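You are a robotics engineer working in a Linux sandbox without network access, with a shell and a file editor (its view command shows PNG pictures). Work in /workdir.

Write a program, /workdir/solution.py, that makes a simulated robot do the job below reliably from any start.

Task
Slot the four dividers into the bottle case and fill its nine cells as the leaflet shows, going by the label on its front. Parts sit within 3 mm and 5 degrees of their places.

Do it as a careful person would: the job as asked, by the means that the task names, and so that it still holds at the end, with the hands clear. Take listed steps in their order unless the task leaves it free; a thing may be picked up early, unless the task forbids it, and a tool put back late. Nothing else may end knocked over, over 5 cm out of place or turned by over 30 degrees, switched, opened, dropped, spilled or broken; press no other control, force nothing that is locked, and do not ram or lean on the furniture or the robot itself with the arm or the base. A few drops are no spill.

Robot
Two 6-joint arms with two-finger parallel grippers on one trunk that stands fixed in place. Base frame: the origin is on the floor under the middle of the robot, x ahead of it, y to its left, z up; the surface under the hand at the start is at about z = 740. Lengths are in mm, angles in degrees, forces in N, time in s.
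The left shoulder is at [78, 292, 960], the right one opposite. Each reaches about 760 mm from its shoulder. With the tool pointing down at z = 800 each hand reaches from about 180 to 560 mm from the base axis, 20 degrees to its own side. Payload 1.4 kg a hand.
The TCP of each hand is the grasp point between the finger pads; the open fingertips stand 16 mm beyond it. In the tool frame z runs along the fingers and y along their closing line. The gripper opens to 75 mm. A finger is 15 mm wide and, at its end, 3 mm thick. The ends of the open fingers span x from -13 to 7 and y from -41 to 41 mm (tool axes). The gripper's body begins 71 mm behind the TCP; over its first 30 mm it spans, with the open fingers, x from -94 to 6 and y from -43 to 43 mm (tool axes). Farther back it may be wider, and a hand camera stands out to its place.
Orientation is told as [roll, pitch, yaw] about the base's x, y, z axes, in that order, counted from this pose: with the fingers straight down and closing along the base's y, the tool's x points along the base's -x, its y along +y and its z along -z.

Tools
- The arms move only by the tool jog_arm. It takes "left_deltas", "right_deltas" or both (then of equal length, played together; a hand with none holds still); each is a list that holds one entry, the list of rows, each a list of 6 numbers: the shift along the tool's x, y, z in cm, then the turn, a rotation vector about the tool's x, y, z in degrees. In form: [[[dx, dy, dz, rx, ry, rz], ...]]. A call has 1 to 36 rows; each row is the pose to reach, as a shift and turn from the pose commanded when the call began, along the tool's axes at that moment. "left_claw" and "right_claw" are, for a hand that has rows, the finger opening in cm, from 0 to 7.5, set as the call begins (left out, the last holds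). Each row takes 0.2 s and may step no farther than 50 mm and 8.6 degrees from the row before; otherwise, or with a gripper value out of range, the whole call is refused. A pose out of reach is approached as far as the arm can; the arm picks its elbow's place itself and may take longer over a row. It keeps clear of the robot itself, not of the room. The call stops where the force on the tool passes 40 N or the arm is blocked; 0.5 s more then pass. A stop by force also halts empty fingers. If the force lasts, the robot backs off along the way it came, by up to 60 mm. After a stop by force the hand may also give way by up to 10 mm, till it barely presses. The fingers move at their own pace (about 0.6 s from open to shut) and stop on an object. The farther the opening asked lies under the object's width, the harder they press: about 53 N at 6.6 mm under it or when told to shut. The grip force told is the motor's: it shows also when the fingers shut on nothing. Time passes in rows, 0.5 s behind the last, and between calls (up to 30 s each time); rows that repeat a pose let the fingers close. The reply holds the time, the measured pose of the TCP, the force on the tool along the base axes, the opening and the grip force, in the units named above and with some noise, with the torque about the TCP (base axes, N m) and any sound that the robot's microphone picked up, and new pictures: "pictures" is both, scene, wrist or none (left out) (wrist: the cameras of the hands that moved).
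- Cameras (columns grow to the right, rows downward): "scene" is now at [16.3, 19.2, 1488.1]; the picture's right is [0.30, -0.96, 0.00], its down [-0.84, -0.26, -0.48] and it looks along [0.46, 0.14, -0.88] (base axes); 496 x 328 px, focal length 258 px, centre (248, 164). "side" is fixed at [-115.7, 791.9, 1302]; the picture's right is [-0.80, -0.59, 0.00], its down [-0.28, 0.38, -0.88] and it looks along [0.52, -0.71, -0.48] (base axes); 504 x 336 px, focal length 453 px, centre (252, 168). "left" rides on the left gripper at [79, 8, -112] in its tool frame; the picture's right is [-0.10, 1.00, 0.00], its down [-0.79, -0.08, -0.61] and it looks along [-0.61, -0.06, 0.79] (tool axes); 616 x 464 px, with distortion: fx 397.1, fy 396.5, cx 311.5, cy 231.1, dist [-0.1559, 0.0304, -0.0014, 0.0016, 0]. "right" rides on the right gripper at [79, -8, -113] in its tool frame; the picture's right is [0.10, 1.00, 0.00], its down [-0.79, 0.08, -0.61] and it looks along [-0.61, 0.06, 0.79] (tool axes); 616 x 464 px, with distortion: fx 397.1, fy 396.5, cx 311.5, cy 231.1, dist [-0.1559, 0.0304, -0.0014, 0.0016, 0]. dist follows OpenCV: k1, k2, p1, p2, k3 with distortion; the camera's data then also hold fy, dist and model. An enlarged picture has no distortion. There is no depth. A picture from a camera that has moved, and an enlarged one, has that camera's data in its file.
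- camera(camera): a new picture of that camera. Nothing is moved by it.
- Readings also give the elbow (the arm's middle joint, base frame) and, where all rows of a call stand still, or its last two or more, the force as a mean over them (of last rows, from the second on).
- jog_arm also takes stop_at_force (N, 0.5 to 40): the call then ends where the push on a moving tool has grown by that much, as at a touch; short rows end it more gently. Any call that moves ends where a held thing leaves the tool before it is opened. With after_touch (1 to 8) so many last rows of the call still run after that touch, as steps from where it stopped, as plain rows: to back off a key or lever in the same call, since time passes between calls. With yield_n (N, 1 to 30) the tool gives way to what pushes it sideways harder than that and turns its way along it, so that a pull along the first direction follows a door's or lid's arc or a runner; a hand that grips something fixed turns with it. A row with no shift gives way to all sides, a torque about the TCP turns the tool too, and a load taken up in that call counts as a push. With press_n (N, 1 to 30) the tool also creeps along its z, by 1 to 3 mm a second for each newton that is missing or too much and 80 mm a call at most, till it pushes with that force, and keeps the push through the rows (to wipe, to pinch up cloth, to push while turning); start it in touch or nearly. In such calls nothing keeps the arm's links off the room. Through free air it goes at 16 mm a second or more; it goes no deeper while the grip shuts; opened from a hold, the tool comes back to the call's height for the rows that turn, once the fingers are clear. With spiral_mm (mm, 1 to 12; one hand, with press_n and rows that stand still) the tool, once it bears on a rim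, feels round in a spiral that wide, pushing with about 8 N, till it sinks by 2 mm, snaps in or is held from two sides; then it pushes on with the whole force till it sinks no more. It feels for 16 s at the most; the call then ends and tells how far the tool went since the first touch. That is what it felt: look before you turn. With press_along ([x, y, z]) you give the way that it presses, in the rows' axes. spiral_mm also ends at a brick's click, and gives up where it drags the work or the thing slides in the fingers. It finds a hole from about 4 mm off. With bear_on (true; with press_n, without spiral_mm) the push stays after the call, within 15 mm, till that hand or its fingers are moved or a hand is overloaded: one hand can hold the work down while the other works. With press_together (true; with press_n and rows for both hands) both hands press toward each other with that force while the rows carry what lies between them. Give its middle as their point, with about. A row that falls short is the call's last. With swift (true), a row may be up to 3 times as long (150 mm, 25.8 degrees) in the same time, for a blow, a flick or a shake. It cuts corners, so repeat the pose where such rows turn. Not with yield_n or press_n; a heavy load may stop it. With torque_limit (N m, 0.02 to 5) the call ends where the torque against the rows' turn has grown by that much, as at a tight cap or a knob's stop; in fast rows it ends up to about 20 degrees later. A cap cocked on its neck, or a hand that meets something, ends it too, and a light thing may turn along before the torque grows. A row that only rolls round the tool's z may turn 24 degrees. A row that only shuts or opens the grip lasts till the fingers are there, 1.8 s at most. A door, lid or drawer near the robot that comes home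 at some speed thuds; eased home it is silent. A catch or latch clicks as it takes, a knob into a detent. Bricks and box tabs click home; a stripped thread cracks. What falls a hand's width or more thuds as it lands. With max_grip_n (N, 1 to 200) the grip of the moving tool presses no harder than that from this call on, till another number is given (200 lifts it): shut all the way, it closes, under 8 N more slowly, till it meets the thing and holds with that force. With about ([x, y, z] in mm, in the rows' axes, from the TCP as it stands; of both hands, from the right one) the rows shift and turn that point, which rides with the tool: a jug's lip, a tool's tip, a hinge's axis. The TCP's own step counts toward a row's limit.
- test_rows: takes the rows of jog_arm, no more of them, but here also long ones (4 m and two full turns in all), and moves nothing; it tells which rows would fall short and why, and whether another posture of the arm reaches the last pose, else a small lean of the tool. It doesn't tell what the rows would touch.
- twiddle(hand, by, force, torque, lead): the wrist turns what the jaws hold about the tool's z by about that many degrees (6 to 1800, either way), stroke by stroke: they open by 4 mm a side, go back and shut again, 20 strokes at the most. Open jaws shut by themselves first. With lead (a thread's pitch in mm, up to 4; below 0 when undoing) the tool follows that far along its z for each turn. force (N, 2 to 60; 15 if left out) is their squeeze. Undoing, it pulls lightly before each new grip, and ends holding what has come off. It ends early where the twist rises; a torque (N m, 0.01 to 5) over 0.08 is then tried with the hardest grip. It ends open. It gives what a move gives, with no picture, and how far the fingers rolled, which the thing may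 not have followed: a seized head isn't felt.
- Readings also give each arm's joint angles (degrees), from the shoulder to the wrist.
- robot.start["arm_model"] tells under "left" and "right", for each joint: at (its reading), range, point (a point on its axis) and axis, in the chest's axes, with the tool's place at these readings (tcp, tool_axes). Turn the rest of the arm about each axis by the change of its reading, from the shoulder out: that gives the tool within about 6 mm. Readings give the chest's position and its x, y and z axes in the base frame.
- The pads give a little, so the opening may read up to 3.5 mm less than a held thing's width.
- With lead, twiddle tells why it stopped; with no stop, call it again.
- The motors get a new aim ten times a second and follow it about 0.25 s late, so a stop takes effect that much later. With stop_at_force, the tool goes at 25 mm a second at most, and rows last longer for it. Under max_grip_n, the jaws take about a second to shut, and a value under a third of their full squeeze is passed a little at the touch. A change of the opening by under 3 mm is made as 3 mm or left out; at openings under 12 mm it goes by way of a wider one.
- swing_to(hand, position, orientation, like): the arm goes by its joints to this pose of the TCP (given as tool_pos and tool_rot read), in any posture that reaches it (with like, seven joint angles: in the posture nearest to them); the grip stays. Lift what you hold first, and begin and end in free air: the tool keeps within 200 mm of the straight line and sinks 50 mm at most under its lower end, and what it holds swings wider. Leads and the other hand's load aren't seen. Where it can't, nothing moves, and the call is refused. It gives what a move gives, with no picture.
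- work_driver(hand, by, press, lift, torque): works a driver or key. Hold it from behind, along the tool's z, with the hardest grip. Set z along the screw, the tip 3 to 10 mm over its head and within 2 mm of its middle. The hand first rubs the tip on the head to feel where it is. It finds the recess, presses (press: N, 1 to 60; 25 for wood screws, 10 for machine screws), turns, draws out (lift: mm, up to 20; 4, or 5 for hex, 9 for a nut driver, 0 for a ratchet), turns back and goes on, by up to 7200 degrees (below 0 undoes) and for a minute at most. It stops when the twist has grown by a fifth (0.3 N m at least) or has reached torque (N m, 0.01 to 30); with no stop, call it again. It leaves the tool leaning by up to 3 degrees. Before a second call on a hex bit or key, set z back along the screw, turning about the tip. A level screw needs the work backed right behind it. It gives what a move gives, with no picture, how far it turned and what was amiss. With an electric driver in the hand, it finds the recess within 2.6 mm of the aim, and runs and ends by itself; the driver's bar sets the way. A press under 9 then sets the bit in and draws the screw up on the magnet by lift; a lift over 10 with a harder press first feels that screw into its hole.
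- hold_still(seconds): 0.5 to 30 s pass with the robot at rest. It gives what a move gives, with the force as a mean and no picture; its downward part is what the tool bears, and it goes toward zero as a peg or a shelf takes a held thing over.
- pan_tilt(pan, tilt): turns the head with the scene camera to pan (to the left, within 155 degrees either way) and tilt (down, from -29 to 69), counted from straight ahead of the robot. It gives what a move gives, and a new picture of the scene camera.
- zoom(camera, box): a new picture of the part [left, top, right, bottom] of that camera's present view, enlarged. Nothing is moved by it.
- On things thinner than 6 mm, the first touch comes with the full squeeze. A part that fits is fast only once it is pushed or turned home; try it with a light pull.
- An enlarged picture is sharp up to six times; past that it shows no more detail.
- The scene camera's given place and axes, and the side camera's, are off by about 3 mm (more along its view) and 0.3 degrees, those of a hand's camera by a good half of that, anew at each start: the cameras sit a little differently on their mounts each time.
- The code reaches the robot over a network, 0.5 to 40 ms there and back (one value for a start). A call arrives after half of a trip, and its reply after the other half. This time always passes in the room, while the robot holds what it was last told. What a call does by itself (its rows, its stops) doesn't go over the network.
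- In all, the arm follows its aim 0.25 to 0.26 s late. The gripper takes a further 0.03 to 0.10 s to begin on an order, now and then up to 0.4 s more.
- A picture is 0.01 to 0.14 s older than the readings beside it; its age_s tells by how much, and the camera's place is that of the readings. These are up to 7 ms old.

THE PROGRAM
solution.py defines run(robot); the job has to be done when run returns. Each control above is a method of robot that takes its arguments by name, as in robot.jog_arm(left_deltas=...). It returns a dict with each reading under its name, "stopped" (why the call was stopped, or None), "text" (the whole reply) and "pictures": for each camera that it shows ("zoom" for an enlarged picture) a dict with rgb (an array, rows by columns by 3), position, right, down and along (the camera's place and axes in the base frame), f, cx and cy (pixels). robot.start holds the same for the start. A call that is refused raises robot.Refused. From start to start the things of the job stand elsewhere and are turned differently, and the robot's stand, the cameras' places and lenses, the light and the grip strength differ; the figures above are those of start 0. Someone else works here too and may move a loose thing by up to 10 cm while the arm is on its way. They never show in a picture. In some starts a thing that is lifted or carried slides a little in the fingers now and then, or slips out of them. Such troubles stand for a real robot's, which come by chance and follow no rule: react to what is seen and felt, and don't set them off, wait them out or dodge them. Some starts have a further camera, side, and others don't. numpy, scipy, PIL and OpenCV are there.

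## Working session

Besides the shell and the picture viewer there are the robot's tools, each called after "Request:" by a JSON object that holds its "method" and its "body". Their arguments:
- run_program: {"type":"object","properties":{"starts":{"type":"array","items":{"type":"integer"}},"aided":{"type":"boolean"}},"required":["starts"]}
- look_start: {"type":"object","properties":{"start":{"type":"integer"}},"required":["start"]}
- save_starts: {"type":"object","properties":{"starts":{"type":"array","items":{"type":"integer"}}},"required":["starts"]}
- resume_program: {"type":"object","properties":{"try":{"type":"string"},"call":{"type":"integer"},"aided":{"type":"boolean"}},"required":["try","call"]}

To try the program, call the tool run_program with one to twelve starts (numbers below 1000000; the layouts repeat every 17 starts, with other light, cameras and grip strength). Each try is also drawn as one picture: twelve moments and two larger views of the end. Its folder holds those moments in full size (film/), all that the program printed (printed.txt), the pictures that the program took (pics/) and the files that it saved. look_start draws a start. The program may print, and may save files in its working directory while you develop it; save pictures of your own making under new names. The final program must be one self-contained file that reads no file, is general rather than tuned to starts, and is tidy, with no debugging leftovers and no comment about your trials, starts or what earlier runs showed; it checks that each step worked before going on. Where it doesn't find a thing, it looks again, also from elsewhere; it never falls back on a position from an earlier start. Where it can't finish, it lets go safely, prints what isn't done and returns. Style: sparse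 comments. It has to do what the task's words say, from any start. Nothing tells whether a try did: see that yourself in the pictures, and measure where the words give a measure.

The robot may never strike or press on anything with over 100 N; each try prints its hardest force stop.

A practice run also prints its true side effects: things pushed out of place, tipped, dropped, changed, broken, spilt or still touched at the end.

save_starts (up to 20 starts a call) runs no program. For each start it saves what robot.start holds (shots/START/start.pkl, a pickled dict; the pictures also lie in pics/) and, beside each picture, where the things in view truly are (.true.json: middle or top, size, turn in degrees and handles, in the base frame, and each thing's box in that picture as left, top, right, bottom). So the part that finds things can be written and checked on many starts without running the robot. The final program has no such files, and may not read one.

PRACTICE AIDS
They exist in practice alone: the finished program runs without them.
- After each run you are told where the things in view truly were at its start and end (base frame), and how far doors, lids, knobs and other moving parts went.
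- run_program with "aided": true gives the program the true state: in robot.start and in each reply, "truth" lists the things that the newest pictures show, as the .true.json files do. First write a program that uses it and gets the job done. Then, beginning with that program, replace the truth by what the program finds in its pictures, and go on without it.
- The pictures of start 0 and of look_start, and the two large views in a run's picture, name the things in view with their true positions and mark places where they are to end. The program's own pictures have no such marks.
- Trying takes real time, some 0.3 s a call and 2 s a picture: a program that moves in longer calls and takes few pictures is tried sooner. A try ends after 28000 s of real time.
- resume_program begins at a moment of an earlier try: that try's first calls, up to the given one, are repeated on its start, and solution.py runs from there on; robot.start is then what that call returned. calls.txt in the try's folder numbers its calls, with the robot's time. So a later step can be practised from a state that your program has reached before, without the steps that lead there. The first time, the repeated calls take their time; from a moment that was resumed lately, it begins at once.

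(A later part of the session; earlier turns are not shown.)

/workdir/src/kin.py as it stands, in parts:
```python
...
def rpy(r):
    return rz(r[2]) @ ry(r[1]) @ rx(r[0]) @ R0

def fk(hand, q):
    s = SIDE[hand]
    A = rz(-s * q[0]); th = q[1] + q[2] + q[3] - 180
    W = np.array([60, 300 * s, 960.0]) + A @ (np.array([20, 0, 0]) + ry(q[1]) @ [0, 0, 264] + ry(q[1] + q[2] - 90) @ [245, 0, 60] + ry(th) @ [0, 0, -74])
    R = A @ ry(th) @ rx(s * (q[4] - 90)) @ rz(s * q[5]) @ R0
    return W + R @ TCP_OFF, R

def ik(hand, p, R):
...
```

Request:
{"method": "run_program", "body": {"starts": [0], "aided": true}}

```text
start 0: the program ran to its end; ended at 51 s after 38 calls; force stops 0; side effects: none; picture: runs/003_start0/film.png
truly, at the start (base frame, mm): bottle case middle [434.0, 213.0, 783.0], turned 98.0 degrees; divider middle [324.0, 456.0, 785.0], turned -99.0 degrees; divider middle [373.0, 448.0, 785.0], turned -99.0 degrees; divider middle [423.0, 441.0, 785.0], turned -99.0 degrees; divider middle [472.0, 433.0, 785.0], turned -99.0 degrees; body wash bottle middle [285.0, 96.0, 808.0], turned 175.0 degrees; shampoo bottle middle [314.0, -21.0, 808.0], turned -136.0 degrees; hand lotion bottle middle [336.0, -145.0, 808.0], turned -142.0 degrees; shampoo bottle middle [421.0, -31.0, 808.0], turned -116.0 degrees; hand lotion bottle middle [421.0, -112.0, 808.0], turned -100.0 degrees; body wash bottle middle [384.0, -225.0, 808.0], turned -91.0 degrees; hand lotion bottle middle [512.0, 49.0, 808.0], turned -73.0 degrees; body wash bottle middle [544.0, -38.0, 808.0], turned -86.0 degrees; shampoo bottle middle [615.0, -115.0, 808.0], turned -47.0 degrees; divider holder middle [398.0, 444.0, 754.0], turned -99.0 degrees
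truly, at the end (base frame, mm): bottle case middle [434.0, 213.0, 783.0], turned 98.0 degrees; divider middle [324.0, 456.0, 785.0], turned -99.0 degrees; divider middle [373.0, 448.0, 785.0], turned -99.0 degrees; divider middle [423.0, 441.0, 785.0], turned -99.0 degrees; divider middle [472.0, 433.0, 785.0], turned -99.0 degrees; body wash bottle middle [285.0, 96.0, 808.0], turned 175.0 degrees; shampoo bottle middle [314.0, -21.0, 808.0], turned -136.0 degrees; hand lotion bottle middle [336.0, -145.0, 808.0], turned -142.0 degrees; shampoo bottle middle [421.0, -31.0, 808.0], turned -116.0 degrees; hand lotion bottle middle [421.0, -112.0, 808.0], turned -100.0 degrees; body wash bottle middle [384.0, -225.0, 808.0], turned -91.0 degrees; hand lotion bottle middle [512.0, 49.0, 808.0], turned -73.0 degrees; body wash bottle middle [544.0, -38.0, 808.0], turned -86.0 degrees; shampoo bottle middle [615.0, -115.0, 808.0], turned -47.0 degrees; divider holder middle [398.0, 444.0, 754.0], turned -99.0 degrees; leaflet middle [709.0, 244.0, 873.0], turned -90.0 degrees
900. ] err [ 1.2 -1.2 -0.5] [ 0.6  -1.4   0.01] F [4.1, -1.3, 1.3] w 74.9 
23 small left t=34.7 cmd [394. 219. 900.] err [ 1.3 -0.7 -1. ] [ 0.6  -1.3   0.21] F [3.5, -2.8, 0.9] w 74.9 
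24 small left t=35.4 cmd [394.  217.5 900. ] err [ 1.2  0.8 -1. ] [ 0.6  -1.3   0.21] F [3.1, -1.2, 0.8] w 74.9 
25 small left t=36.1 cmd [394. 216. 900.] err [ 0.8  1.6 -0.9] [ 0.6  -1.3   0.11] F [1.8, -0.6, 0.5] w 74.9 
26 small left t=36.9 cmd [394.  214.5 900. ] err [ 0.6  2.8 -0.9] [ 0.6  -1.3   0.11] F [2.0, 0.6, 0.5] w 74.9 
27 small left t=37.6 cmd [394. 213. 900.] err [ 0.7  3.4 -1.2] [ 0.6  -1.3   0.01] F [3.3, 0.1, 2.4] w 74.9 
28 small left t=38.3 cmd [394.  213.  901.5] err [ 0.5  3.4 -2.6] [ 0.6  -1.2   0.01] F [0.3, 0.0, -0.2] w 74.9 
29 small left t=39.0 cmd [394. 213. 903.] err [ 0.3  3.4 -4. ] [ 0.6  -1.2   0.01] F [0.8, 0.1, -0.8] w 74.9 
30 small left t=39.7 cmd [394.  213.  904.5] err [-1.   3.5 -5. ] [ 0.7  -0.9   0.01] F [-1.0, 1.1, -0.5] w 74.9 
31 small left t=40.5 cmd [394. 213. 906.] err [-2.3  3.9 -6.3] [ 0.8 -0.6  0. ] F [-2.5, 0.3, -2.3] w 74.9 
32 small left t=41.2 cmd [394.  213.  904.5] err [-2.5  3.9 -4.8] [ 0.8 -0.6  0. ] F [-1.0, 1.2, -2.1] w 74.9 
33 small left t=41.9 cmd [394. 213. 903.] err [-2.3  3.8 -3.4] [ 0.8 -0.6  0. ] F [-0.4, 0.9, -0.2] w 74.9 
34 small left t=42.6 cmd [394.  213.  901.5] err [-2.2  3.7 -1.9] [ 0.8 -0.6  0. ] F [-1.2, 1.3, -1.5] w 74.9 
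35 small left t=43.4 cmd [394. 213. 900.] err [-1.9  3.5 -0.5] [ 0.7 -0.7  0. ] F [2.5, 0.4, 1.8] w 74.9 
36 shut left t=45.5 cmd [394. 213. 900.] err [-0.7  2.8 -1.2] [ 0.5 -0.9 -0.1] F [-0.4, 0.9, 0.2] w 0.0 
37 30 left t=47.2 cmd [394. 213. 900.] err [-0.7  2.9 -1.2] [ 0.5 -0.9  0. ] F [1.1, -0.2, 0.0] w 30.0 
time_s: 50.8
left_tool_pos: [393.2, 215.9, 898.7]
left_tool_rot: [0.5, -0.9, -0.1]
left_wrist_force: [0.9, 0.1, 0.2]
left_mean force: [0.5, 0.2, 0.56]
left_torque: [0.03, 0.0, 0.01]
left_gripper_width: 30.0
left_grasp_force: 0.0
left_joint angles: [12.9, 26.4, 0.0, 90.4, 62.4, 90.7, 12.8]
left_elbow: [194.1, 268.8, 1197.1]
right_tool_pos: [296.0, -403.5, 980.5]
right_tool_rot: [-0.2, 1.0, -0.6]
right_wrist_force: [0.6, 0.8, 0.3]
right_mean force: [0.25, -0.09, 0.04]
right_torque: [0.02, 0.01, 0.0]
right_gripper_width: 74.9
right_grasp_force: 0.1
right_joint angles: [-20.1, 6.6, 0.0, 97.7, 76.6, 90.6, -19.4]
right_elbow: [106.8, -317.0, 1222.1]
chest position: [-0.0, -0.2, 960.0]
chest axes: [[1.0, 0.0, 0.0], [0.0, 1.0, 0.0], [0.0, 0.0, 1.0]]
head pan, tilt: [17.2, 61.3]
```

```bash
cd /workdir; cat runs/003*/printed.txt; ls runs/003*/pics
```

```text
1  left t=1.1 cmd [ 277.4  188.4 1009.9] err [0.1 0.1 0. ] [0. 0. 0.] F [0.5, 0.0, -0.2] w 74.9 
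time_s: 1.1
left_tool_pos: [277.5, 188.5, 1009.9]
left_tool_rot: [0.2, -0.4, -0.4]
left_wrist_force: [0.5, 0.0, -0.2]
left_mean force: [-0.15, 0.1, -0.06]
left_torque: [0.0, 0.0, 0.01]
left_gripper_width: 74.9
left_grasp_force: 0.0
left_joint angles: [23.4, 2.6, 0.0, 95.0, 82.0, 90.4, 23.0]
left_elbow: [90.1, 287.0, 1223.9]
right_tool_pos: [296.0, -403.5, 980.5]
right_tool_rot: [-0.2, 1.0, -0.6]
right_wrist_force: [-0.2, -0.4, 0.5]
right_mean force: [0.0, -0.07, -0.1]
right_torque: [-0.03, -0.02, 0.02]
right_gripper_width: 74.9
right_grasp_force: 0.0
right_joint angles: [-20.1, 6.6, 0.0, 97.7, 76.6, 90.6, -19.4]
right_elbow: [106.8, -317.0, 1222.1]
left joints allow a turn about the tool's z of: [150.0, -100.0]
chest position: [-0.0, -0.2, 960.0]
chest axes: [[1.0, 0.0, 0.0], [0.0, 1.0, 0.0], [0.0, 0.0, 1.0]]
head pan, tilt: [17.2, 61.3]
2 view left t=3.3 cmd [394. 213. 900.] err [-6.2  0.3  2.8] [0.6 0.5 0.1] F [-6.7, 0.2, -1.0] w 74.9 
3 view left t=4.6 cmd [394. 213. 860.] err [ 2.  -1.8  7.4] [ 0.3 -0.8  0.1] F [0.4, -1.3, 1.6] w 74.9 
4 view left t=7.1 cmd [434. 183. 880.] err [-1.1 -0.8  3.8] [ 0.27 -1.13 -1.01] F [-7.6, 1.7, -0.3] w 74.9 
5 view left t=9.5 cmd [434. 173. 880.] err [-1.7  0.6 -7.8] [ 0.84  1.43 -0.79] F [8.0, -1.3, -0.5] w 74.9 
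6 view left t=16.2 cmd [434. 253. 880.] err [-1.2  3.8 -6.5] [0.77 1.38 0.91] F [7.3, -1.4, -0.1] w 74.9 
7 view left t=20.1 cmd [394. 213. 900.] err [ 4.  -1.9 -6.3] [ 0.5  0.3 -0.9] F [7.5, -1.8, -0.2] w 74.9 
8 view left t=21.9 cmd [394. 213. 900.] err [-1.6 -0.7  1.4] [ 0.47 -2.2  -0.26] F [-10.7, 1.4, -0.7] w 74.9 
9 view left t=24.2 cmd [424. 213. 880.] err [-3.1  1.7 -7. ] [-0.28  0.9  -0.2 ] F [5.8, -0.6, -0.3] w 74.9 
10 view left t=25.9 cmd [394. 213. 900.] err [-3.2  1.6  0. ] [ 0.59 -1.7  -0.39] F [-7.3, 0.9, -0.9] w 74.9 
1.91 times; it has an f, cx and cy of its own {'position': array([ 308.3,  223.3, 1009.3]), 'right': array([0.11, 0.99, 0.01]), 'down': array([ 0.77, -0.09,  0.63]), 'along': array([ 0.63, -0.06, -0.77]), 'f': 757.8, 'cx': 315.9, 'cy': 228.5, 'age_s': 0.023}
12 small left t=26.7 cmd [395.5 213.  900. ] err [-3.2  1.6  0.6] [ 0.59 -1.7  -0.39] F [-9.0, 1.8, -1.1] w 74.9 
13 small left t=27.4 cmd [397. 213. 900.] err [-2.4  1.  -0.2] [ 0.59 -1.7  -0.39] F [-8.1, 2.5, -0.8] w 74.9 
14 small left t=28.2 cmd [398.5 213.  900. ] err [-3.   0.6  0.3] [ 0.59 -1.7  -0.39] F [-7.5, 1.0, -1.4] w 74.9 
15 small left t=28.9 cmd [400. 213. 900.] err [-3.5  0.5  0.8] [ 0.59 -1.7  -0.39] F [-7.1, 1.4, -2.0] w 74.9 
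16 small left t=29.6 cmd [398.5 213.  900. ] err [-2.   0.6  0.8] [ 0.59 -1.7  -0.39] F [-7.4, 1.3, -1.2] w 74.9 
17 small left t=30.3 cmd [397. 213. 900.] err [-0.5  0.5  0.8] [ 0.59 -1.8  -0.39] F [-3.5, -0.1, 0.4] w 74.9 
18 small left t=31.1 cmd [395.5 213.  900. ] err [1.  0.5 0.8] [ 0.59 -1.8  -0.39] F [1.0, -0.8, 0.9] w 74.9 
19 small left t=31.8 cmd [394. 213. 900.] err [2.5 0.5 0.8] [ 0.59 -1.8  -0.39] F [3.3, -0.5, 2.1] w 74.9 
20 small left t=32.5 cmd [394.  214.5 900. ] err [ 1.6 -0.6  0.1] [ 0.59 -1.6  -0.39] F [3.8, -2.0, 1.8] w 74.9 
21 small left t=33.2 cmd [394. 216. 900.] err [ 1.1 -1.6 -0.3] [ 0.6  -1.5  -0.29] F [3.7, -2.7, 2.1] w 74.9 
22 small left t=34.0 cmd [394.  217.5 900. ] err [ 1.2 -1.2 -0.5] [ 0.6  -1.4   0.01] F [4.1, -1.3, 1.3] w 74.9 
23 small left t=34.7 cmd [394. 219. 900.] err [ 1.3 -0.7 -1. ] [ 0.6  -1.3   0.21] F [3.5, -2.8, 0.9] w 74.9 
24 small left t=35.4 cmd [394.  217.5 900. ] err [ 1.2  0.8 -1. ] [ 0.6  -1.3   0.21] F [3.1, -1.2, 0.8] w 74.9 
25 small left t=36.1 cmd [394. 216. 900.] err [ 0.8  1.6 -0.9] [ 0.6  -1.3   0.11] F [1.8, -0.6, 0.5] w 74.9 
26 small left t=36.9 cmd [394.  214.5 900. ] err [ 0.6  2.8 -0.9] [ 0.6  -1.3   0.11] F [2.0, 0.6, 0.5] w 74.9 
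27 small left t=37.6 cmd [394. 213. 900.] err [ 0.7  3.4 -1.2] [ 0.6  -1.3   0.01] F [3.3, 0.1, 2.4] w 74.9 
28 small left t=38.3 cmd [394.  213.  901.5] err [ 0.5  3.4 -2.6] [ 0.6  -1.2   0.01] F [0.3, 0.0, -0.2] w 74.9 
29 small left t=39.0 cmd [394. 213. 903.] err [ 0.3  3.4 -4. ] [ 0.6  -1.2   0.01] F [0.8, 0.1, -0.8] w 74.9 
30 small left t=39.7 cmd [394.  213.  904.5] err [-1.   3.5 -5. ] [ 0.7  -0.9   0.01] F [-1.0, 1.1, -0.5] w 74.9 
31 small left t=40.5 cmd [394. 213. 906.] err [-2.3  3.9 -6.3] [ 0.8 -0.6  0. ] F [-2.5, 0.3, -2.3] w 74.9 
32 small left t=41.2 cmd [394.  213.  904.5] err [-2.5  3.9 -4.8] [ 0.8 -0.6  0. ] F [-1.0, 1.2, -2.1] w 74.9 
33 small left t=41.9 cmd [394. 213. 903.] err [-2.3  3.8 -3.4] [ 0.8 -0.6  0. ] F [-0.4, 0.9, -0.2] w 74.9 
34 small left t=42.6 cmd [394.  213.  901.5] err [-2.2  3.7 -1.9] [ 0.8 -0.6  0. ] F [-1.2, 1.3, -1.5] w 74.9 
35 small left t=43.4 cmd [394. 213. 900.] err [-1.9  3.5 -0.5] [ 0.7 -0.7  0. ] F [2.5, 0.4, 1.8] w 74.9 
36 shut left t=45.5 cmd [394. 213. 900.] err [-0.7  2.8 -1.2] [ 0.5 -0.9 -0.1] F [-0.4, 0.9, 0.2] w 0.0 
37 30 left t=47.2 cmd [394. 213. 900.] err [-0.7  2.9 -1.2] [ 0.5 -0.9  0. ] F [1.1, -0.2, 0.0] w 30.0 
time_s: 50.8
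left_tool_pos: [393.2, 215.9, 898.7]
left_tool_rot: [0.5, -0.9, -0.1]
left_wrist_force: [0.9, 0.1, 0.2]
left_mean force: [0.5, 0.2, 0.56]
left_torque: [0.03, 0.0, 0.01]
left_gripper_width: 30.0
left_grasp_force: 0.0
left_joint angles: [12.9, 26.4, 0.0, 90.4, 62.4, 90.7, 12.8]
left_elbow: [194.1, 268.8, 1197.1]
right_tool_pos: [296.0, -403.5, 980.5]
right_tool_rot: [-0.2, 1.0, -0.6]
right_wrist_force: [0.6, 0.8, 0.3]
right_mean force: [0.25, -0.09, 0.04]
right_torque: [0.02, 0.01, 0.0]
right_gripper_width: 74.9
right_grasp_force: 0.1
right_joint angles: [-20.1, 6.6, 0.0, 97.7, 76.6, 90.6, -19.4]
right_elbow: [106.8, -317.0, 1222.1]
chest position: [-0.0, -0.2, 960.0]
chest axes: [[1.0, 0.0, 0.0], [0.0, 1.0, 0.0], [0.0, 0.0, 1.0]]
head pan, tilt: [17.2, 61.3]
000_left.json
000_left.png
000_right.json
000_right.png
000_scene.json
000_scene.png
000_side.json
000_side.png
002_left.json
002_left.png
003_left.json
003_left.png
004_left.json
004_left.png
006_left.json
006_left.png
007_left.json
007_left.png
009_left.json
009_left.png
010_left.json
010_left.png
012_left.json
012_left.png
013_left.json
013_left.png
014_zoom.json
014_zoom.png
043_left.json
043_left.png
044_left.json
044_left.png
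```

```bash
cd /workdir; cat > tile.py <<'E'
import cv2,sys,numpy as np
def tile(L,out='/workdir/pics/a.png',cols=3,scale=1.0,w=None):
    L=[cv2.imread(x) if isinstance(x,str) else x for x in L]
    H=max(x.shape[0] for x in L);W=max(x.shape[1] for x in L)
    L=[cv2.copyMakeBorder(x,0,H-x.shape[0],0,W-x.shape[1],0) for x in L]
    while len(L)%cols: L.append(np.zeros_like(L[0]))
    M=np.vstack([np.hstack(L[i:i+cols]) for i in range(0,len(L),cols)])
    if w: scale=w/M.shape[1]
    cv2.imwrite(out,cv2.resize(M,None,fx=scale,fy=scale,interpolation=cv2.INTER_AREA if scale<1 else cv2.INTER_CUBIC))
if __name__=='__main__': tile(sys.argv[3:],cols=int(sys.argv[1]),w=int(sys.argv[2]))
E
P=runs/003_start0/pics; python3 tile.py 3 1848 $P/00[2-9]_left.png $P/01*_left.png $P/014_zoom.png $P/04*_left.png
```

```text
(no output)
```

View /workdir/pics/a.png

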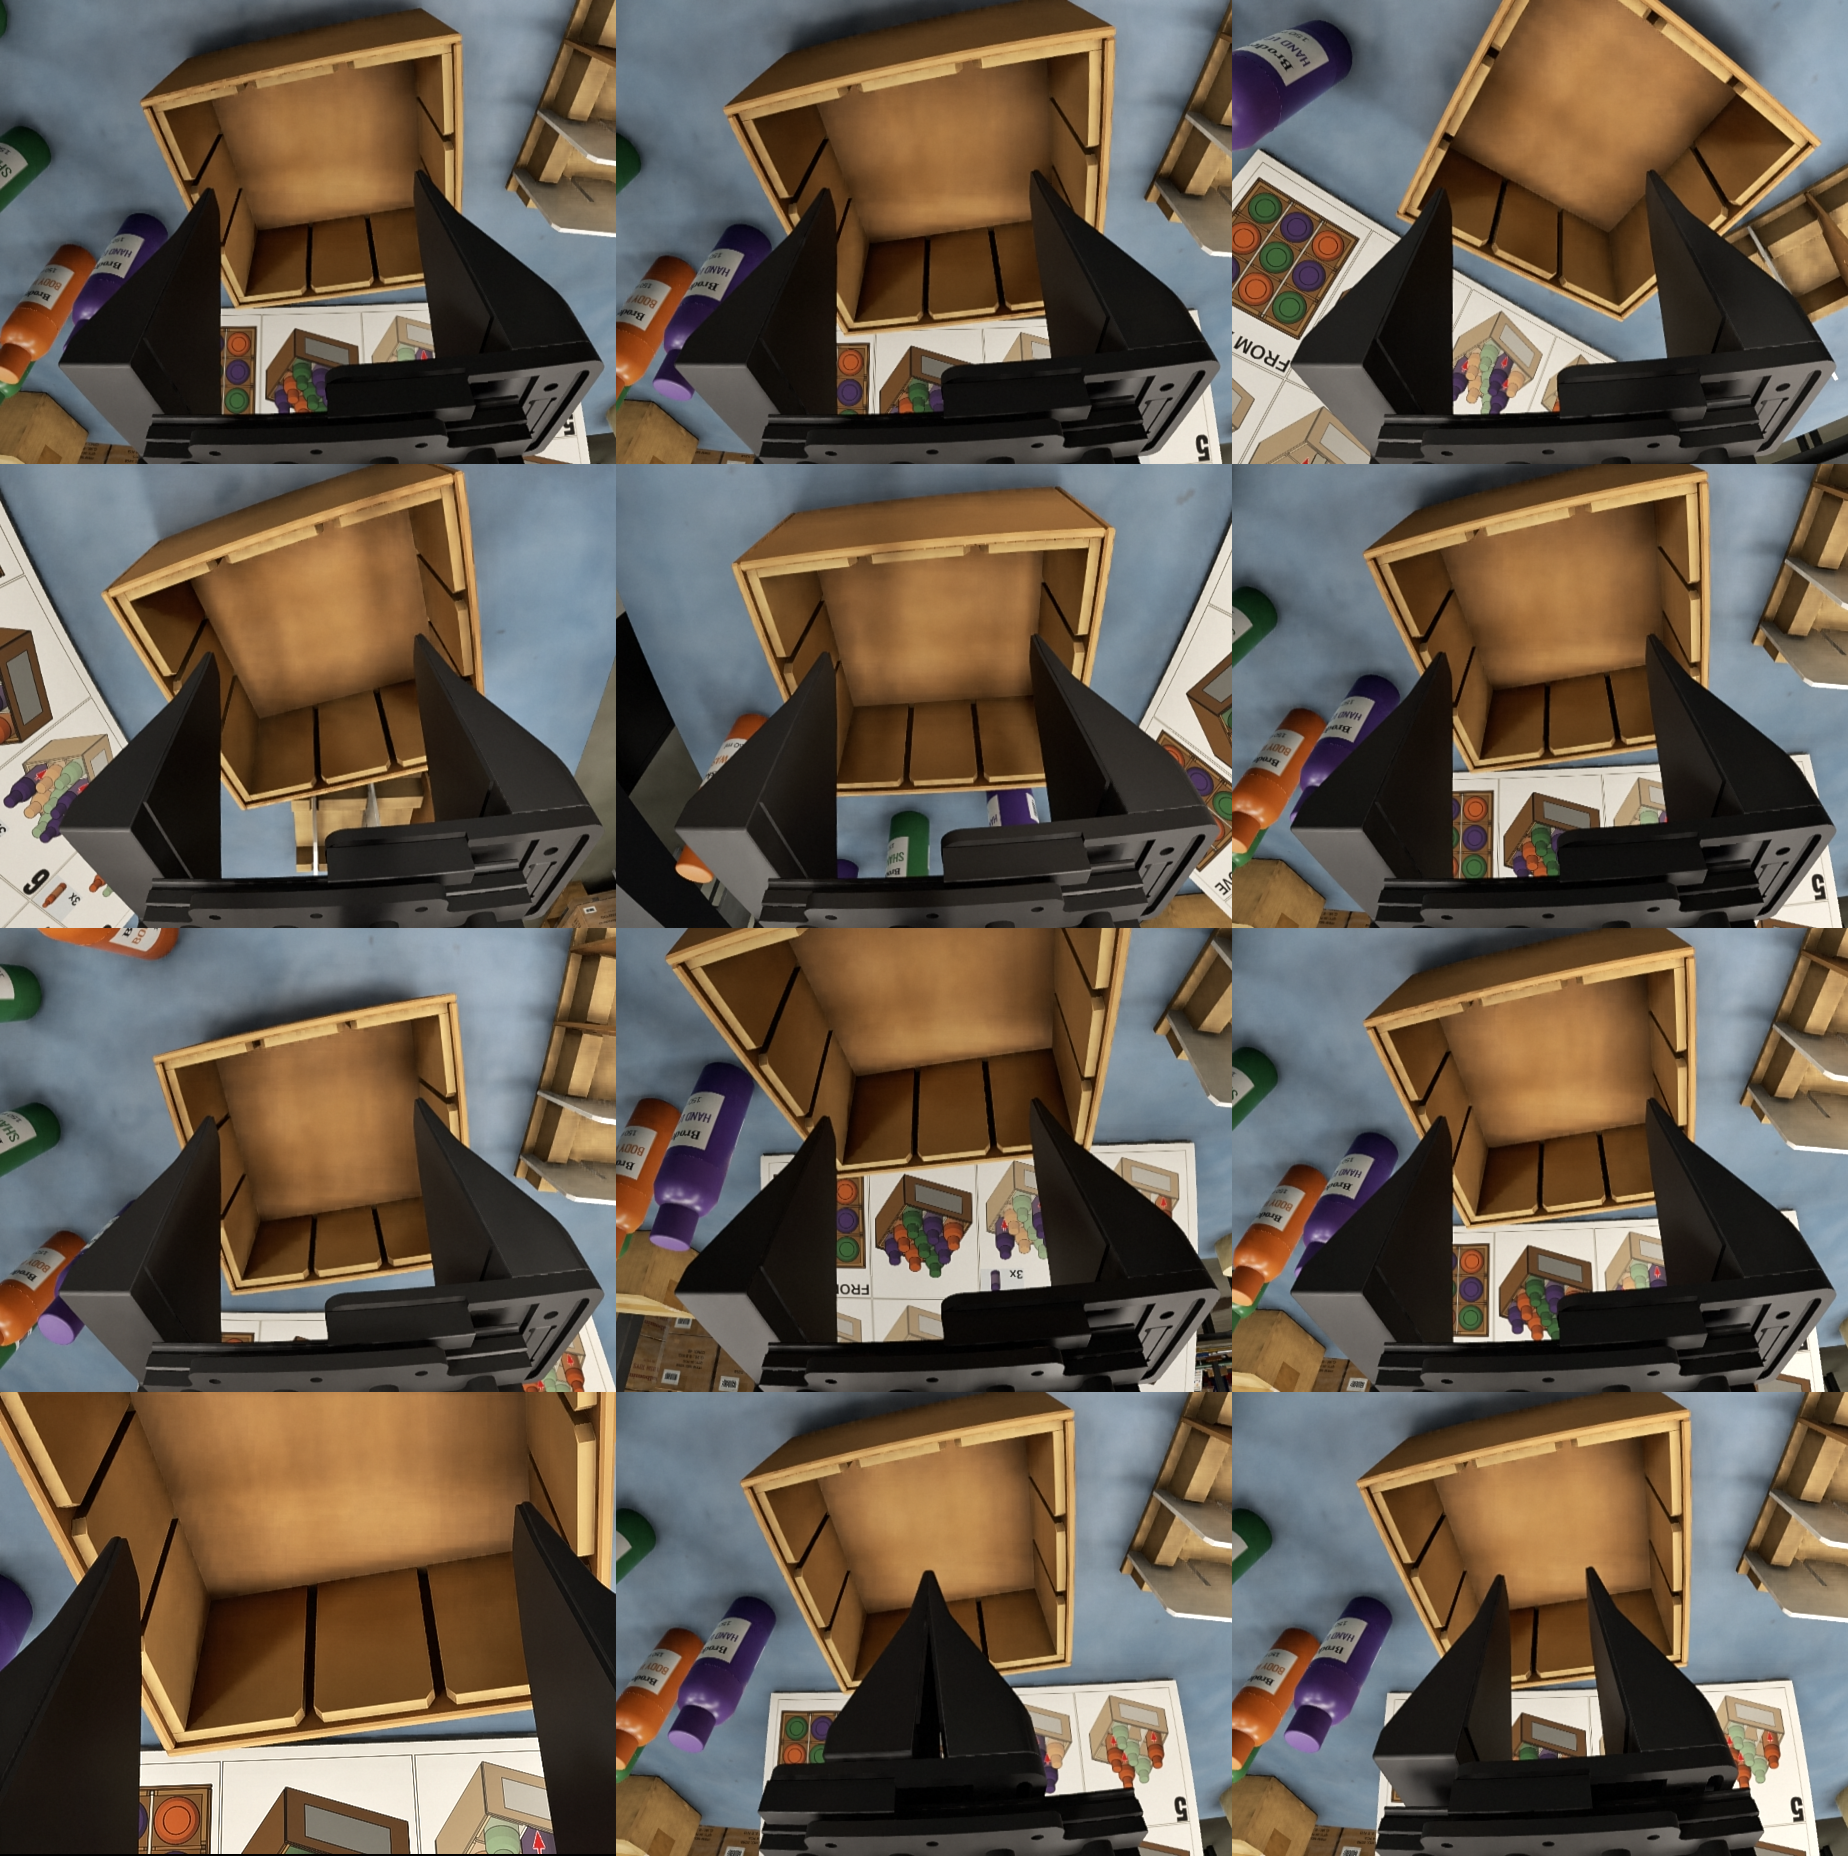

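```bash
cd /workdir; cat > g1.py <<'E'
import sys; sys.path.insert(0,'src')
from kin import *
import cv2,pickle
from scipy.spatial.transform import Rotation as Rot
from scipy.optimize import least_squares
np.set_printoptions(precision=2,suppress=True,linewidth=200)
L=pickle.load(open('runs/003_start0/log.pkl','rb'))
for e in L:
    q=np.delete(e['state']['left_joint angles'],2); qc=ik('left',*e['cmd']['left'])[0]
    if e['n']<11 or e['n']>27: print(e['n'],q,q-qc)
p=L[10]['reply']['pictures']['zoom']
im=p['rgb'][:,:,::-1]
a=cv2.resize(im[280:400,90:340],None,fx=6,fy=6,interpolation=cv2.INTER_CUBIC)
im=L[3]['reply']['pictures']['left']['rgb'][:,:,::-1]
b=cv2.resize(im[0:120,350:600],None,fx=6,fy=6,interpolation=cv2.INTER_CUBIC)
cv2.imwrite('pics/a.png',np.vstack([a,b]))
E
python3 g1.py
```

```text
1 [23.4  2.6 95.  82.  90.4 23. ] [ 0.02 -0.07  0.01 -0.05  0.06  0.02]
2 [13.3 26.5 89.5 64.7 90.5 13.4] [ 0.34 -0.9   0.76  0.84  0.5   0.44]
3 [13.3 29.2 93.6 56.5 90.5 13.4] [ 0.34 -0.72 -0.78  0.8   0.5   0.44]
4 [12.4 33.  83.7 62.2 90.5 56.4] [ 0.43 -1.26  0.93 -0.77  0.5  -0.57]
5 [12.5 29.9 91.4 60.2 90.5 96.8] [ 0.09  1.6  -0.67  0.58  0.5  -0.61]
6 [ 13.2  30.2  90.8  60.5  90.5 -70.9] [-0.32  1.53 -0.72  0.69  0.5   0.58]
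7 [13.4 29.1 87.7 63.6 90.4 12.5] [ 0.44  1.7  -1.04 -0.26  0.4  -0.46]
8 [11.9 44.8 65.8 86.9 86.9 11.2] [ 0.52 -2.81  3.49 -2.82  0.77  0.49]
9 [ 13.7  18.  108.3  35.1  94.1  12.8] [-0.32  0.55  0.9  -0.6  -0.65 -0.4 ]
10 [13.3 25.1 91.8 61.5 91.  12.9] [ 0.34 -2.3   3.06 -2.36  1.   -0.06]
28 [12.8 26.3 90.3 62.3 90.9 12.8] [-0.16 -1.03  1.81 -1.87  0.9  -0.16]
29 [12.9 26.3 90.3 62.3 90.9 12.8] [-0.06 -0.96  2.05 -2.19  0.9  -0.16]
30 [12.9 26.3 90.3 62.6 90.9 12.8] [-0.06 -0.89  2.3  -2.2   0.9  -0.16]
31 [12.9 26.3 90.3 63.  90.9 12.8] [-0.06 -0.83  2.55 -2.12  0.9  -0.16]
32 [12.9 26.3 90.3 63.  90.9 12.8] [-0.06 -0.89  2.3  -1.8   0.9  -0.16]
33 [12.9 26.3 90.3 63.  90.9 12.8] [-0.06 -0.96  2.05 -1.49  0.9  -0.16]
34 [12.9 26.4 90.3 62.9 90.9 12.8] [-0.06 -0.93  1.81 -1.27  0.9  -0.16]
35 [12.9 26.3 90.3 62.8 90.9 12.9] [-0.06 -1.1   1.56 -1.06  0.9  -0.06]
36 [12.9 26.4 90.4 62.4 90.7 12.8] [-0.06 -1.    1.66 -1.46  0.7  -0.16]
37 [12.9 26.4 90.4 62.4 90.7 12.8] [-0.06 -1.    1.66 -1.46  0.7  -0.16]
38 [12.9 26.4 90.4 62.4 90.7 12.8] [-0.06 -1.    1.66 -1.46  0.7  -0.16]
```

View /workdir/pics/a.png

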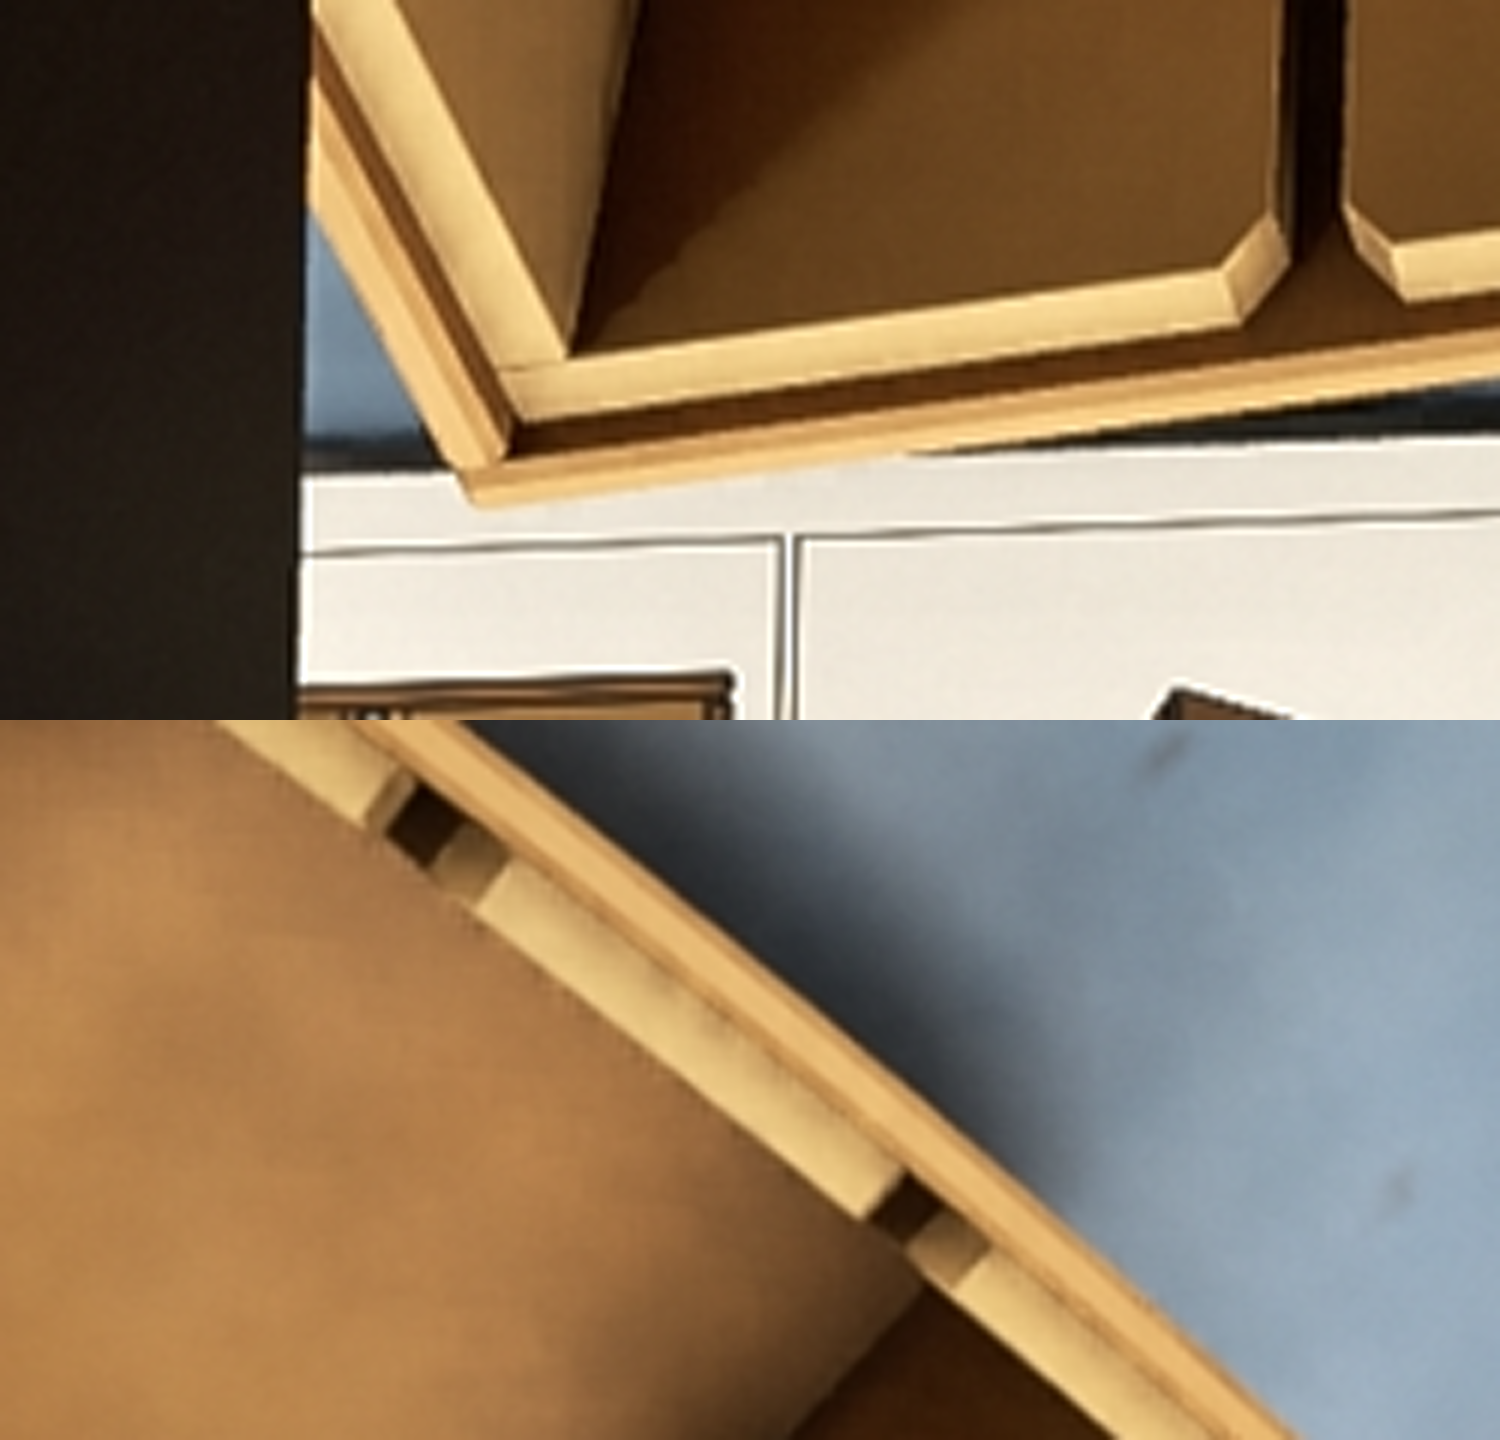

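```bash
cd /workdir; cat >> src/kin.py <<'E'

def jac(hand, q):
    p, R = fk(hand, q); J = np.zeros((6, 6))
    for j in range(6):
        d = np.array(q, float); d[j] += 1e-3
        p2, R2 = fk(hand, d); S = R2 @ R.T
        J[:3, j] = (p2 - p) / 1e-3; J[3:, j] = np.degrees([S[2, 1], S[0, 2], S[1, 0]]) / 1e-3
    return J
E
cat > g2.py <<'E'
import sys; sys.path.insert(0,'src')
from kin import *
import pickle
np.set_printoptions(precision=2,suppress=True,linewidth=200)
L=pickle.load(open(sys.argv[1]+'/log.pkl','rb'))
for e in L:
    s=e['state']
    q=ik('left',np.array(s['left_tool_pos']),rpy(s['left_tool_rot']))[0]; qc=ik('left',*e['cmd']['left'])[0]
    J=jac('left',q); F=np.array(s['left_wrist_force']); T=np.array(s['left_torque'])
    tau=J[:3].T@F/1000*57.3+J[3:].T@T
    print(e['n'],q,q-qc,tau)
E
python3 g2.py runs/003_start0
```

```text
1 [23.35  2.68 94.98 82.05 90.34 22.95] [-0.03  0.01 -0.01  0.   -0.   -0.03] [-0.07  0.07 -0.06 -0.12  0.04  0.01]
2 [13.32 26.52 89.49 64.61 90.47 13.42] [ 0.36 -0.88  0.75  0.75  0.47  0.46] [ 0.45  0.73  2.17  1.57 -0.13  0.06]
3 [13.35 29.19 93.58 56.52 90.48 13.45] [ 0.38 -0.73 -0.8   0.82  0.48  0.48] [ 0.35 -0.5  -0.45 -0.01 -0.17  0.11]
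4 [12.37 32.96 83.79 62.2  90.5  56.36] [ 0.4  -1.3   1.01 -0.77  0.5  -0.61] [ 0.33  0.64  2.32  1.8   0.08 -0.36]
5 [12.59 29.93 91.33 60.31 90.52 96.81] [ 0.18  1.63 -0.75  0.69  0.52 -0.6 ] [-0.49 -0.47 -2.38 -1.89  0.12  0.32]
6 [ 13.16  30.2   90.89  60.43  90.43 -70.92] [-0.36  1.53 -0.63  0.62  0.43  0.56] [ 0.2  -0.56 -2.27 -1.74  0.11 -0.3 ]
7 [13.38 29.08 87.73 63.59 90.42 12.48] [ 0.42  1.68 -1.01 -0.27  0.42 -0.48] [ 0.01 -0.51 -2.31 -1.92  0.08  0.01]
8 [11.86 44.88 65.76 86.9  86.92 11.21] [ 0.48 -2.73  3.45 -2.81  0.79  0.5 ] [ 0.45  0.77  2.65  2.15 -0.02 -0.03]
9 [ 13.63  17.96 108.29  35.07  94.1   12.81] [-0.39  0.51  0.9  -0.63 -0.65 -0.4 ] [-0.18 -0.27 -1.75 -1.26  0.06 -0.07]
10 [13.3  25.21 91.7  61.57 90.96 12.89] [ 0.34 -2.2   2.96 -2.29  0.96 -0.07] [ 0.36  0.68  2.32  1.68 -0.05 -0.07]
11 [13.3  25.21 91.7  61.57 90.96 12.89] [ 0.34 -2.2   2.96 -2.29  0.96 -0.07] [ 0.36  0.68  2.32  1.68 -0.05 -0.07]
12 [13.25 25.49 91.14 61.84 90.96 12.84] [ 0.33 -2.23  2.89 -2.18  0.96 -0.07] [ 0.19  0.84  2.9   2.12  0.06 -0.1 ]
13 [13.26 26.05 90.52 61.91 90.96 12.85] [ 0.39 -2.    2.74 -2.27  0.96 -0.01] [-0.1   0.72  2.63  1.96  0.18 -0.15]
14 [13.28 26.23 90.13 62.12 90.96 12.88] [ 0.47 -2.14  2.84 -2.23  0.96  0.06] [ 0.33  0.82  2.44  1.68 -0.06 -0.06]
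15 [13.26 26.43 89.72 62.33 90.96 12.86] [ 0.5  -2.27  2.93 -2.18  0.96  0.09] [ 0.21  1.01  2.49  1.6   0.06 -0.13]
16 [13.25 26.42 89.73 62.32 90.96 12.84] [ 0.43 -1.95  2.45 -2.02  0.96  0.03] [ 0.24  0.81  2.44  1.74  0.04 -0.1 ]
17 [13.27 26.33 89.85 62.2  90.99 12.87] [ 0.41 -1.71  2.07 -1.98  0.99  0.01] [ 0.37  0.02  0.86  0.78 -0.08 -0.03]
18 [13.27 26.33 89.85 62.2  90.99 12.87] [ 0.36 -1.39  1.59 -1.82  0.99 -0.04] [ 0.26 -0.36 -0.53 -0.25 -0.02 -0.05]
19 [13.27 26.33 89.85 62.2  90.99 12.87] [ 0.31 -1.07  1.11 -1.66  0.99 -0.09] [-0.09 -0.88 -1.42 -0.72  0.09 -0.01]
20 [13.23 26.34 90.03 62.2  90.94 12.82] [ 0.48 -0.99  1.18 -1.62  0.94  0.08] [ 0.34 -0.86 -1.63 -0.96 -0.12  0.08]
21 [13.15 26.32 90.17 62.18 90.92 12.85] [ 0.62 -0.94  1.21 -1.6   0.92  0.32] [ 0.57 -0.94 -1.7  -0.95 -0.25  0.14]
22 [12.83 26.34 90.2  62.23 90.9  12.83] [ 0.52 -0.85  1.14 -1.52  0.9   0.52] [ 0.09 -0.71 -1.57 -1.01 -0.05  0.06]
23 [12.51 26.38 90.27 62.21 90.87 12.71] [ 0.41 -0.74  1.11 -1.51  0.87  0.61] [ 0.58 -0.49 -1.33 -0.89 -0.24  0.19]
24 [12.51 26.36 90.3  62.2  90.87 12.71] [ 0.2  -0.83  1.25 -1.55  0.87  0.4 ] [ 0.12 -0.45 -1.13 -0.75 -0.03  0.08]
25 [12.64 26.3  90.36 62.2  90.87 12.73] [ 0.11 -0.95  1.41 -1.59  0.87  0.2 ] [ 0.08 -0.28 -0.67 -0.44  0.05 -0.01]
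26 [12.69 26.28 90.4  62.19 90.87 12.78] [-0.06 -1.05  1.56 -1.64  0.87  0.04] [-0.35 -0.33 -0.7  -0.47  0.2  -0.05]
27 [12.82 26.36 90.35 62.16 90.87 12.82] [-0.14 -1.04  1.61 -1.7   0.87 -0.14] [-0.28 -0.96 -1.43 -0.66  0.19 -0.04]
28 [12.82 26.4  90.28 62.28 90.85 12.82] [-0.14 -0.93  1.78 -1.89  0.85 -0.14] [ 0.02  0.03 -0.06 -0.09  0.09 -0.05]
29 [12.83 26.36 90.32 62.28 90.85 12.83] [-0.13 -0.91  2.07 -2.2   0.85 -0.14] [-0.07  0.15 -0.12 -0.27  0.05 -0.03]
30 [12.87 26.35 90.26 62.66 90.88 12.87] [-0.09 -0.84  2.26 -2.14  0.88 -0.09] [-0.21  0.12  0.35  0.15  0.2  -0.12]
31 [12.87 26.34 90.28 62.97 90.91 12.87] [-0.09 -0.78  2.52 -2.15  0.91 -0.09] [ 0.15  0.84  1.16  0.46  0.02 -0.05]
32 [12.87 26.3  90.34 62.95 90.91 12.87] [-0.09 -0.89  2.34 -1.85  0.91 -0.09] [-0.25  0.72  0.77  0.19  0.24 -0.11]
33 [12.88 26.35 90.29 62.95 90.91 12.88] [-0.08 -0.91  2.04 -1.54  0.91 -0.08] [-0.2   0.1   0.22  0.14  0.18 -0.11]
34 [12.89 26.38 90.25 62.96 90.91 12.89] [-0.07 -0.95  1.75 -1.21  0.91 -0.07] [-0.25  0.6   0.77  0.32  0.25 -0.14]
35 [12.88 26.34 90.31 62.82 90.84 12.88] [-0.08 -1.06  1.57 -1.04  0.84 -0.08] [-0.28 -0.62 -0.96 -0.39  0.2  -0.08]
36 [12.89 26.44 90.29 62.5  90.69 12.79] [-0.07 -0.96  1.55 -1.36  0.69 -0.18] [-0.23  0.01  0.17  0.18  0.23 -0.08]
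37 [12.86 26.44 90.3  62.5  90.69 12.86] [-0.1  -0.97  1.56 -1.36  0.69 -0.1 ] [-0.03 -0.06 -0.32 -0.26  0.09  0.01]
38 [12.88 26.42 90.34 62.47 90.69 12.78] [-0.09 -0.98  1.61 -1.39  0.69 -0.19] [-0.12 -0.11 -0.29 -0.19  0.08  0.  ]
```

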